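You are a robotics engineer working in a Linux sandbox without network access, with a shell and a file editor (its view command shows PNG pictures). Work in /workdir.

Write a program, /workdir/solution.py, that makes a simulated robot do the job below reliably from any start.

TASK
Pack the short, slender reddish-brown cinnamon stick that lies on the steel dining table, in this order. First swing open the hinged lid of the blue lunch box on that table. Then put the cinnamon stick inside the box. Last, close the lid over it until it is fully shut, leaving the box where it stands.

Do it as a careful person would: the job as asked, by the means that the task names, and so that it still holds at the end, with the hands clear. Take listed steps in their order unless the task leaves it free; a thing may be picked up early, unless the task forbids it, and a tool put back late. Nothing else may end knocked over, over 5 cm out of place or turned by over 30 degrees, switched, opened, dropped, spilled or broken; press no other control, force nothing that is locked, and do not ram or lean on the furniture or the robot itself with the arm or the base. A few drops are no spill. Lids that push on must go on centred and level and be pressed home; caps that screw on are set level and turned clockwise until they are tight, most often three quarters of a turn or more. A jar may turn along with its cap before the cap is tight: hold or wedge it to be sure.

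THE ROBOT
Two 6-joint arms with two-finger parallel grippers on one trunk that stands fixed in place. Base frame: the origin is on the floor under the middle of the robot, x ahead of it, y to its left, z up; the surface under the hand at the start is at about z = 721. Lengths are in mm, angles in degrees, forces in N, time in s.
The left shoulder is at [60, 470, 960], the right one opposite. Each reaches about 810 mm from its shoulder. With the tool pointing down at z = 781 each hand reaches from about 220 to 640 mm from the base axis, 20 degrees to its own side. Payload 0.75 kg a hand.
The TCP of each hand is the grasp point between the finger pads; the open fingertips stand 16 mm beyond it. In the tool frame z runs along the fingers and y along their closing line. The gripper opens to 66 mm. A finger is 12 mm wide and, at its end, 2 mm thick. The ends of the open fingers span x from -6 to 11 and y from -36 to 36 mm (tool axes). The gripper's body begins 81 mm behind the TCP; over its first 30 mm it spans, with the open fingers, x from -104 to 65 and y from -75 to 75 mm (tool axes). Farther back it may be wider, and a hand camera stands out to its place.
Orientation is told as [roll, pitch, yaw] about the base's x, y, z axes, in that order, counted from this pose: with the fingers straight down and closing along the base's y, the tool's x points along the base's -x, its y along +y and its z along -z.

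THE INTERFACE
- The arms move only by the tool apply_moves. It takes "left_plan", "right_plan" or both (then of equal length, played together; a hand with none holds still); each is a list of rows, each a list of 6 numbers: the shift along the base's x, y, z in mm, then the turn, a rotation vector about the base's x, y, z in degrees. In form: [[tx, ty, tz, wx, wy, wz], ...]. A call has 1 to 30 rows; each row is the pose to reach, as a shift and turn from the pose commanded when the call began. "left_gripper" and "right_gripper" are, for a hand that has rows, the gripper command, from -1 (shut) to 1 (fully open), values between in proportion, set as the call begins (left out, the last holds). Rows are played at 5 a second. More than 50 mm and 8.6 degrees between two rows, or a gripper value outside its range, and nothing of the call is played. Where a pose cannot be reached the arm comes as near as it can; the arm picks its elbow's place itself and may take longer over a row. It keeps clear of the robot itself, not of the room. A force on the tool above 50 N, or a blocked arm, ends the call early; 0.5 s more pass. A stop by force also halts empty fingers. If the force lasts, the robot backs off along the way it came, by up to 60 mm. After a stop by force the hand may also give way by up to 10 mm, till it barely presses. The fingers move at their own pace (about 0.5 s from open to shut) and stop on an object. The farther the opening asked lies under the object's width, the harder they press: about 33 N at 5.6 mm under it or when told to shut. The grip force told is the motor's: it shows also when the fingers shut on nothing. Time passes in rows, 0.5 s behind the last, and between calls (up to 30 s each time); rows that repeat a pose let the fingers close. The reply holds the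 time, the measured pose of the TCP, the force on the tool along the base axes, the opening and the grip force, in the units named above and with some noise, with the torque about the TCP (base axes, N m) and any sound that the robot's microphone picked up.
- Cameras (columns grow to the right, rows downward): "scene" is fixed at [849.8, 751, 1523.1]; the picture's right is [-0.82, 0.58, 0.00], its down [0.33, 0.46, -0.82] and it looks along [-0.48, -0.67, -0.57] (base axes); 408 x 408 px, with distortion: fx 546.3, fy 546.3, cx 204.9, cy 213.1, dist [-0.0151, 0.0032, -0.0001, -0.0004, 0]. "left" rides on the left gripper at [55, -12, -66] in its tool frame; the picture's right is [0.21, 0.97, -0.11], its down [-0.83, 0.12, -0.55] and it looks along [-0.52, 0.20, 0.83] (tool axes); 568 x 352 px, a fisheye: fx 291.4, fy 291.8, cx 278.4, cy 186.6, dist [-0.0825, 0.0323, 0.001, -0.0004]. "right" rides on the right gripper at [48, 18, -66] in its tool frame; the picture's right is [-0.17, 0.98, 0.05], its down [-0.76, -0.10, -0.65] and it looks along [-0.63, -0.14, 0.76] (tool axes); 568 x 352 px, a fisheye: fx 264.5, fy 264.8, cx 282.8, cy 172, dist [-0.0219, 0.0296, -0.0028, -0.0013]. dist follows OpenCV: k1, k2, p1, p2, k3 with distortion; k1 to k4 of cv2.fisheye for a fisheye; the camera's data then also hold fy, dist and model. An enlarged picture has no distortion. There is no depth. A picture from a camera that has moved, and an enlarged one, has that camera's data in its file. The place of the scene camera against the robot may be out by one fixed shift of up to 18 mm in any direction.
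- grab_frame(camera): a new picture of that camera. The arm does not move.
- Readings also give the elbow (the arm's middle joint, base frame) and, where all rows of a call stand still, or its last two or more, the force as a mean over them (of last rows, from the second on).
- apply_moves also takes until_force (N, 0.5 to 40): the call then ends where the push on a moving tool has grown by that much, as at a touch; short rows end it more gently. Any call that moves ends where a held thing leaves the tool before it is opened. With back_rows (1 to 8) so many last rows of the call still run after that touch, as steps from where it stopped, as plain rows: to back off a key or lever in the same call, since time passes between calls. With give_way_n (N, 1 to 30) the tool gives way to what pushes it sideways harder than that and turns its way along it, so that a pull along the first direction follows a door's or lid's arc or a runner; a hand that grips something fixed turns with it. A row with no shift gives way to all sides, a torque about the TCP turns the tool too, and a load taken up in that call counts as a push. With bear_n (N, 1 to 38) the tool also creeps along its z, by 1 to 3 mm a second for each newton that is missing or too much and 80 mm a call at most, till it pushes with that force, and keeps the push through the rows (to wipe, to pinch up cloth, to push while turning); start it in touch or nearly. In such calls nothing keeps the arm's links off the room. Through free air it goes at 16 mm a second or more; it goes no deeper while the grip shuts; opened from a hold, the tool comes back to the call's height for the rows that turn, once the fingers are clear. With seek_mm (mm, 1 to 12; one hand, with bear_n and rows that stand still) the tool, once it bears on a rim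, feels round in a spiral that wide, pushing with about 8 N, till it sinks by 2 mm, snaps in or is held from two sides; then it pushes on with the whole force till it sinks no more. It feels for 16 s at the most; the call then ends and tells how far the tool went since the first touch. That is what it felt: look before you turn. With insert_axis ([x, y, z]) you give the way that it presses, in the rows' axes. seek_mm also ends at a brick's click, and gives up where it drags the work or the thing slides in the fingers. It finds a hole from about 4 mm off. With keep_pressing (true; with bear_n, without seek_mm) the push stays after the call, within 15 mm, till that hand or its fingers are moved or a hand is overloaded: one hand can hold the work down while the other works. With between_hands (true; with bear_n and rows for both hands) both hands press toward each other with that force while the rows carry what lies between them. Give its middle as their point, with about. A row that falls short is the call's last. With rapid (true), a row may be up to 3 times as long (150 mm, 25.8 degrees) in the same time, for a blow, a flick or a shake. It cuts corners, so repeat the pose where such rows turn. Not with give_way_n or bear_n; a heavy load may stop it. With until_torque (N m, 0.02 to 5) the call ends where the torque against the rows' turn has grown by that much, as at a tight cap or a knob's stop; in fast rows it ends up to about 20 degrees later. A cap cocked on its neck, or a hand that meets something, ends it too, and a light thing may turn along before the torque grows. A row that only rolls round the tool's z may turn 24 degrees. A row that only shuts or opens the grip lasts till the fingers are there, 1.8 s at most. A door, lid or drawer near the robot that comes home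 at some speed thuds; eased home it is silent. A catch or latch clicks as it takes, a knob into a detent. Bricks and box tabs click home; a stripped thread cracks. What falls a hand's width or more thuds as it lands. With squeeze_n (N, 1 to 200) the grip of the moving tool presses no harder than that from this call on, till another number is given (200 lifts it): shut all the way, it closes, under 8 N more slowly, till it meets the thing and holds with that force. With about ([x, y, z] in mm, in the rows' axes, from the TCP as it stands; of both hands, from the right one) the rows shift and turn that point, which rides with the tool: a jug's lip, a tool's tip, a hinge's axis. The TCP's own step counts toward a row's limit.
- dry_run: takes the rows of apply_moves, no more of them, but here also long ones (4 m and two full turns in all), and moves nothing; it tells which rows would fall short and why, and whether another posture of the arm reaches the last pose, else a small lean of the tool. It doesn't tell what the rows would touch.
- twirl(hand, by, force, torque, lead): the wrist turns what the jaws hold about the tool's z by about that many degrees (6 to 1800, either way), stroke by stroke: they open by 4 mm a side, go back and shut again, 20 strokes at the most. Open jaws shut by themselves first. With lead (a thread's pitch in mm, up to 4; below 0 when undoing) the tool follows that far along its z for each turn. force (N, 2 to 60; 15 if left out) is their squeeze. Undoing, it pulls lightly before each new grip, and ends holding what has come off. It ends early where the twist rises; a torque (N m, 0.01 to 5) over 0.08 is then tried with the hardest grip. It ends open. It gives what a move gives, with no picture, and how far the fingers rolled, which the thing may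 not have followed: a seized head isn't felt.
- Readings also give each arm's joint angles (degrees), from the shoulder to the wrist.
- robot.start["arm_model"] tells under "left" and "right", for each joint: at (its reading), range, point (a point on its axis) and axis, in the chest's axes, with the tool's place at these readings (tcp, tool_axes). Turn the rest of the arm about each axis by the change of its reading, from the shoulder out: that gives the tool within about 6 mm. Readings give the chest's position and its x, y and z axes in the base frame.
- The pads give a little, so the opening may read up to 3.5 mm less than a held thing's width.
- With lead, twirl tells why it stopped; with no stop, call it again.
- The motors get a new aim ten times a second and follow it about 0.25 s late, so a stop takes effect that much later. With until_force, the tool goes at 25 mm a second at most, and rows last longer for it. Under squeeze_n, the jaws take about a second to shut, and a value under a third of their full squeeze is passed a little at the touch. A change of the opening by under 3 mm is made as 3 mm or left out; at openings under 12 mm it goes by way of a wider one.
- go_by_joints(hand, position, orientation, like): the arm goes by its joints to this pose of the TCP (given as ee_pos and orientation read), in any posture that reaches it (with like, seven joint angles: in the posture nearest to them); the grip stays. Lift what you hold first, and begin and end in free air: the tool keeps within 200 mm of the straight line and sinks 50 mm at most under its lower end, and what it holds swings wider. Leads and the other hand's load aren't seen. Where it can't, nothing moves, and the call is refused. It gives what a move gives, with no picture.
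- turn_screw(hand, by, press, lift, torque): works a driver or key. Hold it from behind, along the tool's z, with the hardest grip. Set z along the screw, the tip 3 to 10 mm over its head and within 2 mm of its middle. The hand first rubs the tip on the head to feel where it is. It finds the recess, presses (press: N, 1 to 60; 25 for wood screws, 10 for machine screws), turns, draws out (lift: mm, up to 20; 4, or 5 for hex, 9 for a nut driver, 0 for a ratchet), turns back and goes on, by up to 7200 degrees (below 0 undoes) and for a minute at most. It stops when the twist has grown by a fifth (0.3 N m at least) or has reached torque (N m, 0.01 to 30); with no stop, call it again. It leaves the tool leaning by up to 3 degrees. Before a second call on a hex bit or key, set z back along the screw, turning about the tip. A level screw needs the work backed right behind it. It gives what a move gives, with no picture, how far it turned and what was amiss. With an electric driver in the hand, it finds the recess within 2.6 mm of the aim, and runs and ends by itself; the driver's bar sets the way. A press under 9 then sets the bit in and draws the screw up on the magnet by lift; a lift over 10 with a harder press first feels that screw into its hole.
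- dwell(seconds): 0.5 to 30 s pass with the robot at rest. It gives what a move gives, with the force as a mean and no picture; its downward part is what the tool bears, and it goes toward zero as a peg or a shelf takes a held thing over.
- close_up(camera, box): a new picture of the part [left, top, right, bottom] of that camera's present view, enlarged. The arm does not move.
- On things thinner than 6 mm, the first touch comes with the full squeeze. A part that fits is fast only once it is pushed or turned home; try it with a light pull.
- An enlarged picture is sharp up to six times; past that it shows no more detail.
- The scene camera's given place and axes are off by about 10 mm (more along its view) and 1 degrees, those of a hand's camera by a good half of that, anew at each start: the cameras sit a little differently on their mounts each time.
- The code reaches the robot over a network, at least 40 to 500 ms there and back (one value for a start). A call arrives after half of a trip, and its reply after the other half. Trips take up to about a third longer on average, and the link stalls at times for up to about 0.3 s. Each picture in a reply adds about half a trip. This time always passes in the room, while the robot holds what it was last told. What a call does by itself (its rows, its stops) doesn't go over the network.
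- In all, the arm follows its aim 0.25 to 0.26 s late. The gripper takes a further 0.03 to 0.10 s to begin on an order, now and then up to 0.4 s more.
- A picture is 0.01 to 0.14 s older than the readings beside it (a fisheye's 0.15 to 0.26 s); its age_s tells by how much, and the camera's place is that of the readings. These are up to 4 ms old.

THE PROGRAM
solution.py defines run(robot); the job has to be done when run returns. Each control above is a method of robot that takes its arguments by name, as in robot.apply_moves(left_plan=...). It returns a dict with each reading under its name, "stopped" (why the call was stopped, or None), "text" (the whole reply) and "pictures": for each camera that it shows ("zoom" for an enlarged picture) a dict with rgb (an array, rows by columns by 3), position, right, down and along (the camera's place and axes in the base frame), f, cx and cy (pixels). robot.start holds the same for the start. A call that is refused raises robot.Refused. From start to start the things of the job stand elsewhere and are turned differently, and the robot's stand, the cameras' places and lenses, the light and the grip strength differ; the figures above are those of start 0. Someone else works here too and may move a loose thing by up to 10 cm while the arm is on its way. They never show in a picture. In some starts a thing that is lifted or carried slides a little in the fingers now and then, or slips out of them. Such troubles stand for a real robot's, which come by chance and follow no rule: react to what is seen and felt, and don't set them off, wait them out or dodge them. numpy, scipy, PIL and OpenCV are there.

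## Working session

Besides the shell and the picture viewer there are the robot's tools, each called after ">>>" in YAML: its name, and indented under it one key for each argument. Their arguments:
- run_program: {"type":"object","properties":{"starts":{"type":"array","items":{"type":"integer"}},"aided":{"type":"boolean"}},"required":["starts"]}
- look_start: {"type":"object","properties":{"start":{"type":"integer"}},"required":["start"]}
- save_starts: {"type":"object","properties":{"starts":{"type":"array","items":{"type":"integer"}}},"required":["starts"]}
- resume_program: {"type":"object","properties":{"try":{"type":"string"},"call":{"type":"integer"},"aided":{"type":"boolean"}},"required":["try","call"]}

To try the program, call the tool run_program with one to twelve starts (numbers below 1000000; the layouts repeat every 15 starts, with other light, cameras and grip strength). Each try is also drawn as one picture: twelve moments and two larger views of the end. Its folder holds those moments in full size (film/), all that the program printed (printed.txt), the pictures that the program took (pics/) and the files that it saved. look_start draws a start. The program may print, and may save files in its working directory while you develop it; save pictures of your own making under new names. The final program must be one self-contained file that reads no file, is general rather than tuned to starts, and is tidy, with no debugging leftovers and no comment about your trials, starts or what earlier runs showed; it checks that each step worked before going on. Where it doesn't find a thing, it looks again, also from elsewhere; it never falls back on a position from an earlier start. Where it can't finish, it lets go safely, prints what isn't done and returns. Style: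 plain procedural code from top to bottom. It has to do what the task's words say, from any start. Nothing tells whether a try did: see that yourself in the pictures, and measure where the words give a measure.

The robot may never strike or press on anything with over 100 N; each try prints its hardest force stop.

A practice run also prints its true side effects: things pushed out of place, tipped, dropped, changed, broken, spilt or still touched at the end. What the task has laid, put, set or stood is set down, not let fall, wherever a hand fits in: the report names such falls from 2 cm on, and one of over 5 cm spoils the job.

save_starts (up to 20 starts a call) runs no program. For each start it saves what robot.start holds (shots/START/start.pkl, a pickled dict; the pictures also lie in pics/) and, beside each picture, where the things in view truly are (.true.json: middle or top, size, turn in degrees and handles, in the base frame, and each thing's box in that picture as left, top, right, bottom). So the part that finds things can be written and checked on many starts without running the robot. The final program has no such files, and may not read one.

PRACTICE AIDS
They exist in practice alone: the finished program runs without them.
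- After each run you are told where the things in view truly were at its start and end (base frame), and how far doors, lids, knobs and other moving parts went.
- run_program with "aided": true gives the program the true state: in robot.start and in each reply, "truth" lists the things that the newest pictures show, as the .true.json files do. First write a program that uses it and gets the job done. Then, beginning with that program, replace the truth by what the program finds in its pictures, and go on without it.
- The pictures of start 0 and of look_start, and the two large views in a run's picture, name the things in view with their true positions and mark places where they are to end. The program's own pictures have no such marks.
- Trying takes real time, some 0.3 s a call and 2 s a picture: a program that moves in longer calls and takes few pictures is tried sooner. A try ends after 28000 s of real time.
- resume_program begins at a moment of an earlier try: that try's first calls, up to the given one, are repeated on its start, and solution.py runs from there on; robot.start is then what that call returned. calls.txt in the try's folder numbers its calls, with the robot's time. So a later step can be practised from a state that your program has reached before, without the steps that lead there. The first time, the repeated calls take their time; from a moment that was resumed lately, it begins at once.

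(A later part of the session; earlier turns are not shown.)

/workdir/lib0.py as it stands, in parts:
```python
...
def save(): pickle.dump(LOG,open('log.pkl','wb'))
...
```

>>> run_program:
  starts: [4508,4509,4510,4511,4512,4513,4514]

```text
start 4508: the program ran to its end; ended at 491 s after 265 calls; force stops 0; side effects: none; picture: runs/114_start4508/film.png
truly, at the start (base frame, mm): lunch box lid middle [457.0, -77.0, 793.0], turned to -0.0 degrees (shut 0.0, open 105.0); cinnamon quill middle [268.0, -7.0, 730.0], turned 45.0 degrees; lunch box middle [459.0, -79.0, 746.0], turned -126.0 degrees; chopstick middle [421.0, 252.0, 726.0], turned -6.0 degrees; chopstick middle [410.0, 285.0, 726.0], turned 4.0 degrees
truly, at the end (base frame, mm): lunch box lid middle [470.0, -76.0, 793.0], turned to -0.0 degrees (shut 0.0, open 105.0); cinnamon quill middle [463.0, -104.0, 734.0], turned -3.0 degrees; used rice bowl middle [378.0, 367.0, 750.0], turned -113.0 degrees; chopstick middle [410.0, 285.0, 726.0], turned 4.0 degrees; chopstick middle [421.0, 252.0, 726.0], turned -6.0 degrees; lunch box middle [472.0, -78.0, 746.0], turned -124.0 degrees
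truly, parts that move: lunch box lid turns from 0 (shut) to 105 (open) degrees: -0 at the start, -0 to 105 on the way, -0 at the end; table drawer slides from 0 (shut) to 255 (open) mm: 0 at the start, 0 to 0 on the way, 0 at the end
Done: find the box and the stick
Done: open the lid
Done: lay the stick in the box
Done: shut the lid
Done: leave the box in its place

start 4509: the program ran to its end; ended at 792 s after 336 calls; force stops 0; side effects: none; picture: runs/114_start4509/film.png
truly, at the start (base frame, mm): lunch box lid middle [484.0, -107.0, 781.0], turned to -0.0 degrees (shut 0.0, open 105.0); cinnamon quill middle [312.0, 36.0, 723.0], turned -109.0 degrees; lunch box middle [484.0, -109.0, 738.0], turned 167.0 degrees; chopstick middle [494.0, 153.0, 720.0], turned 22.0 degrees; chopstick middle [520.0, 218.0, 720.0], turned 3.0 degrees; table drawer middle [393.0, 78.0, 620.0], slid to 0.0 (shut 0.0, open 255.0)
truly, at the end (base frame, mm): lunch box lid middle [491.0, -105.0, 781.0], turned to -0.0 degrees (shut 0.0, open 105.0); used rice bowl middle [529.0, 317.0, 744.0], turned -55.0 degrees; chopstick middle [520.0, 218.0, 720.0], turned 3.0 degrees; chopstick middle [494.0, 153.0, 720.0], turned 22.0 degrees; lunch box middle [490.0, -107.0, 738.0], turned 172.0 degrees
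truly, parts that move: lunch box lid turns from 0 (shut) to 105 (open) degrees: -0 at the start, -0 to 105 on the way, -0 at the end; table drawer slides from 0 (shut) to 255 (open) mm: 0 at the start, 0 to 0 on the way, 0 at the end
Done: find the box and the stick
Done: open the lid
Done: lay the stick in the box
Done: shut the lid
Done: leave the box in its place

start 4510: the program ran to its end; ended at 590 s after 281 calls; force stops 0; side effects: none; picture: runs/114_start4510/film.png
truly, at the start (base frame, mm): lunch box lid middle [543.0, -141.0, 797.0], turned to -0.0 degrees (shut 0.0, open 105.0); cinnamon quill middle [419.0, 64.0, 732.0], turned 134.0 degrees; chopstick middle [556.0, 163.0, 729.0], turned 6.0 degrees; chopstick middle [517.0, 262.0, 729.0], turned 1.0 degrees; table drawer middle [419.0, 87.0, 629.0], slid to 0.0 (shut 0.0, open 255.0); lunch box middle [546.0, -139.0, 749.0], turned -48.0 degrees; used rice bowl middle [510.0, 356.0, 752.0], turned -124.0 degrees
truly, at the end (base frame, mm): lunch box lid middle [549.0, -133.0, 797.0], turned to -0.0 degrees (shut 0.0, open 105.0); cinnamon quill middle [547.0, -128.0, 736.0], turned 46.0 degrees; lunch box top [551.0, -131.0, 730.0], turned -44.0 degrees; used rice bowl middle [510.0, 356.0, 752.0], turned -124.0 degrees; chopstick middle [517.0, 262.0, 729.0], turned 1.0 degrees; lunch box middle [551.0, -131.0, 749.0], turned -44.0 degrees; chopstick middle [556.0, 163.0, 729.0], turned 6.0 degrees
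truly, parts that move: lunch box lid turns from 0 (shut) to 105 (open) degrees: -0 at the start, -0 to 105 on the way, -0 at the end; table drawer slides from 0 (shut) to 255 (open) mm: 0 at the start, 0 to 0 on the way, 0 at the end
Done: find the box and the stick
Done: open the lid
Done: lay the stick in the box
Done: shut the lid
Done: leave the box in its place

start 4511: the program ran to its end; ended at 507 s after 266 calls; force stops 0; side effects: none; picture: runs/114_start4511/film.png
truly, at the start (base frame, mm): lunch box lid middle [499.0, -25.0, 785.0], turned to -0.0 degrees (shut 0.0, open 105.0); cinnamon quill middle [331.0, 141.0, 725.0], turned 64.0 degrees; chopstick middle [478.0, 206.0, 722.0], turned -5.0 degrees; chopstick middle [474.0, 241.0, 722.0], turned 3.0 degrees; lunch box middle [499.0, -23.0, 740.0], turned 0.0 degrees; used rice bowl middle [433.0, 347.0, 746.0], turned -72.0 degrees; table drawer middle [408.0, 102.0, 622.0], slid to 0.0 (shut 0.0, open 255.0)
truly, at the end (base frame, mm): lunch box lid middle [505.0, -16.0, 785.0], turned to -0.0 degrees (shut 0.0, open 105.0); cinnamon quill middle [456.0, -26.0, 729.0], turned -152.0 degrees; lunch box top [505.0, -14.0, 723.0], turned 0.0 degrees; used rice bowl middle [433.0, 347.0, 746.0], turned -72.0 degrees; chopstick middle [474.0, 241.0, 722.0], turned 3.0 degrees; chopstick middle [478.0, 206.0, 722.0], turned -5.0 degrees
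truly, parts that move: lunch box lid turns from 0 (shut) to 105 (open) degrees: -0 at the start, -0 to 105 on the way, -0 at the end; table drawer slides from 0 (shut) to 255 (open) mm: 0 at the start, 0 to 0 on the way, 0 at the end
Done: find the box and the stick
Done: open the lid
Done: lay the stick in the box
Done: shut the lid
Done: leave the box in its place

start 4512: the program ran to its end; ended at 515 s after 249 calls; force stops 0; side effects: none; picture: runs/114_start4512/film.png
truly, at the start (base frame, mm): lunch box lid middle [536.0, -102.0, 780.0], turned to -0.0 degrees (shut 0.0, open 105.0); cinnamon quill middle [321.0, -83.0, 717.0], turned -171.0 degrees; chopstick middle [459.0, 164.0, 713.0], turned -16.0 degrees; chopstick middle [458.0, 217.0, 713.0], turned -13.0 degrees; lunch box middle [538.0, -100.0, 733.0], turned -53.0 degrees; used rice bowl middle [552.0, 331.0, 737.0], turned -73.0 degrees
truly, at the end (base frame, mm): lunch box lid middle [545.0, -94.0, 780.0], turned to -0.0 degrees (shut 0.0, open 105.0); cinnamon quill middle [546.0, -94.0, 721.0], turned 161.0 degrees; lunch box top [547.0, -92.0, 715.0], turned -49.0 degrees; chopstick middle [458.0, 217.0, 713.0], turned -13.0 degrees; used rice bowl middle [552.0, 331.0, 737.0], turned -73.0 degrees; chopstick middle [459.0, 164.0, 713.0], turned -16.0 degrees
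truly, parts that move: lunch box lid turns from 0 (shut) to 105 (open) degrees: -0 at the start, -0 to 105 on the way, -0 at the end; table drawer slides from 0 (shut) to 255 (open) mm: 0 at the start, 0 to 0 on the way, 0 at the end
Done: find the box and the stick
Done: open the lid
Done: lay the stick in the box
Done: shut the lid
Done: leave the box in its place

start 4513: the program ran to its end; ended at 522 s after 265 calls; force stops 0; side effects: none; picture: runs/114_start4513/film.png
truly, at the start (base frame, mm): lunch box lid middle [490.0, -139.0, 782.0], turned to -0.0 degrees (shut 0.0, open 105.0); cinnamon quill middle [294.0, -134.0, 726.0], turned -149.0 degrees; chopstick middle [433.0, 23.0, 723.0], turned -5.0 degrees; chopstick middle [432.0, 9.0, 723.0], turned -5.0 degrees; used rice bowl middle [489.0, 130.0, 747.0], turned -87.0 degrees; lunch box middle [493.0, -138.0, 740.0], turned -69.0 degrees; table drawer middle [417.0, 55.0, 623.0], slid to 0.0 (shut 0.0, open 255.0)
truly, at the end (base frame, mm): lunch box lid middle [507.0, -135.0, 782.0], turned to -0.0 degrees (shut 0.0, open 105.0); cinnamon quill middle [516.0, -134.0, 730.0], turned -154.0 degrees; used rice bowl middle [488.0, 133.0, 747.0], turned -87.0 degrees; lunch box middle [509.0, -134.0, 740.0], turned -64.0 degrees
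truly, parts that move: lunch box lid turns from 0 (shut) to 105 (open) degrees: -0 at the start, -0 to 105 on the way, -0 at the end; table drawer slides from 0 (shut) to 255 (open) mm: 0 at the start, 0 to 0 on the way, 0 at the end
Done: find the box and the stick
Done: open the lid
Done: lay the stick in the box
Done: shut the lid
Done: leave the box in its place

start 4514: the program ran to its end; ended at 642 s after 301 calls; force stops 0; side effects: none; picture: runs/114_start4514/film.png
truly, at the start (base frame, mm): lunch box lid middle [348.0, -170.0, 790.0], turned to -0.0 degrees (shut 0.0, open 105.0); cinnamon quill middle [294.0, -12.0, 730.0], turned -126.0 degrees; lunch box top [347.0, -172.0, 728.0], turned 157.0 degrees; chopstick middle [371.0, 154.0, 727.0], turned -4.0 degrees; chopstick middle [372.0, 168.0, 727.0], turned -4.0 degrees; used rice bowl middle [379.0, 253.0, 751.0], turned -94.0 degrees; lunch box middle [347.0, -172.0, 745.0], turned 157.0 degrees; table drawer middle [396.0, 31.0, 627.0], slid to 0.0 (shut 0.0, open 255.0)
truly, at the end (base frame, mm): lunch box lid middle [332.0, -159.0, 790.0], turned to -0.0 degrees (shut 0.0, open 105.0); cinnamon quill middle [338.0, -151.0, 734.0], turned -114.0 degrees; used rice bowl middle [379.0, 253.0, 751.0], turned -94.0 degrees; lunch box middle [331.0, -162.0, 745.0], turned 157.0 degrees; chopstick middle [372.0, 168.0, 727.0], turned -4.0 degrees; chopstick middle [371.0, 154.0, 727.0], turned -4.0 degrees
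truly, parts that move: lunch box lid turns from 0 (shut) to 105 (open) degrees: -0 at the start, -0 to 105 on the way, -0 at the end; table drawer slides from 0 (shut) to 255 (open) mm: 0 at the start, 0 to 0 on the way, 0 at the end
Done: find the box and the stick
Done: open the lid
Done: lay the stick in the box
Done: shut the lid
Done: leave the box in its place
```

```bash
cd /workdir && cat > /tmp/a.py <<'EOF'
import glob,json,numpy as np
from PIL import Image, ImageDraw
rows=[]
for run in ('113_start4501','114_start4509'):
    fs=sorted(glob.glob('runs/%s/pics/*.png'%run),key=lambda f:int(f.split('/')[-1].split('_')[0]))
    k=max(i for i,f in enumerate(fs) if 'scene' in f)
    ims=[]
    for f in (fs[k+2],fs[k+3],fs[-1]):
        im=Image.open(f).convert('RGB').resize((426,264)); ImageDraw.Draw(im).text((4,4),run+' '+f.split('/')[-1],fill='yellow'); ims.append(np.array(im))
    rows.append(np.hstack(ims))
Image.fromarray(np.vstack(rows)).save('pics/a.png')
EOF
python3 /tmp/a.py
```

```text
(no output)
```

View /workdir/pics/a.png

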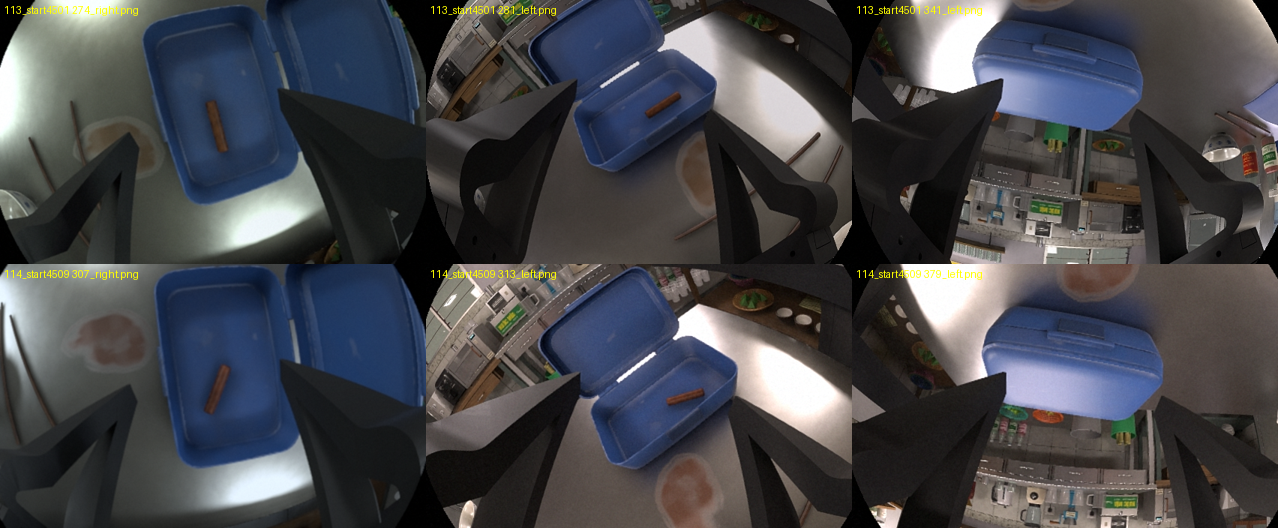

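View /workdir/runs/114_start4513/film.png

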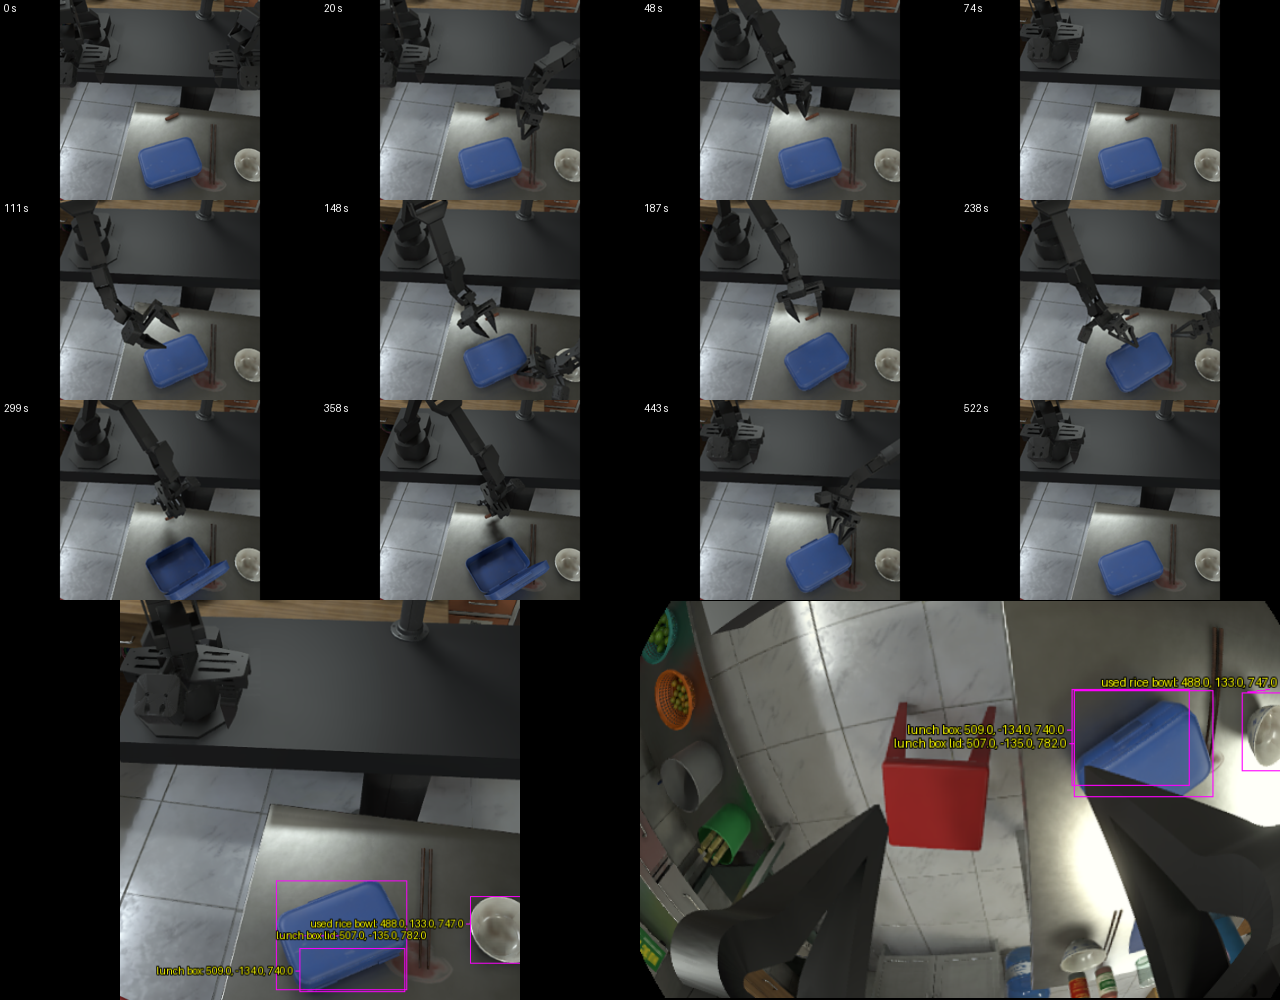

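```bash
cd /workdir && cmp solution.py /tmp/final_v2.py && cmp solution.py runs/114_start4514/solution.py && echo "solution.py is the tested final file"
```

```text
solution.py is the tested final file
```

```bash
cd /workdir && cmp solution.py /tmp/final_v2.py && echo identical && python3 -c "import ast;ast.parse(open('solution.py').read());print('parses')" && wc -l solution.py
```

```text
identical
parses
1595 solution.py
```

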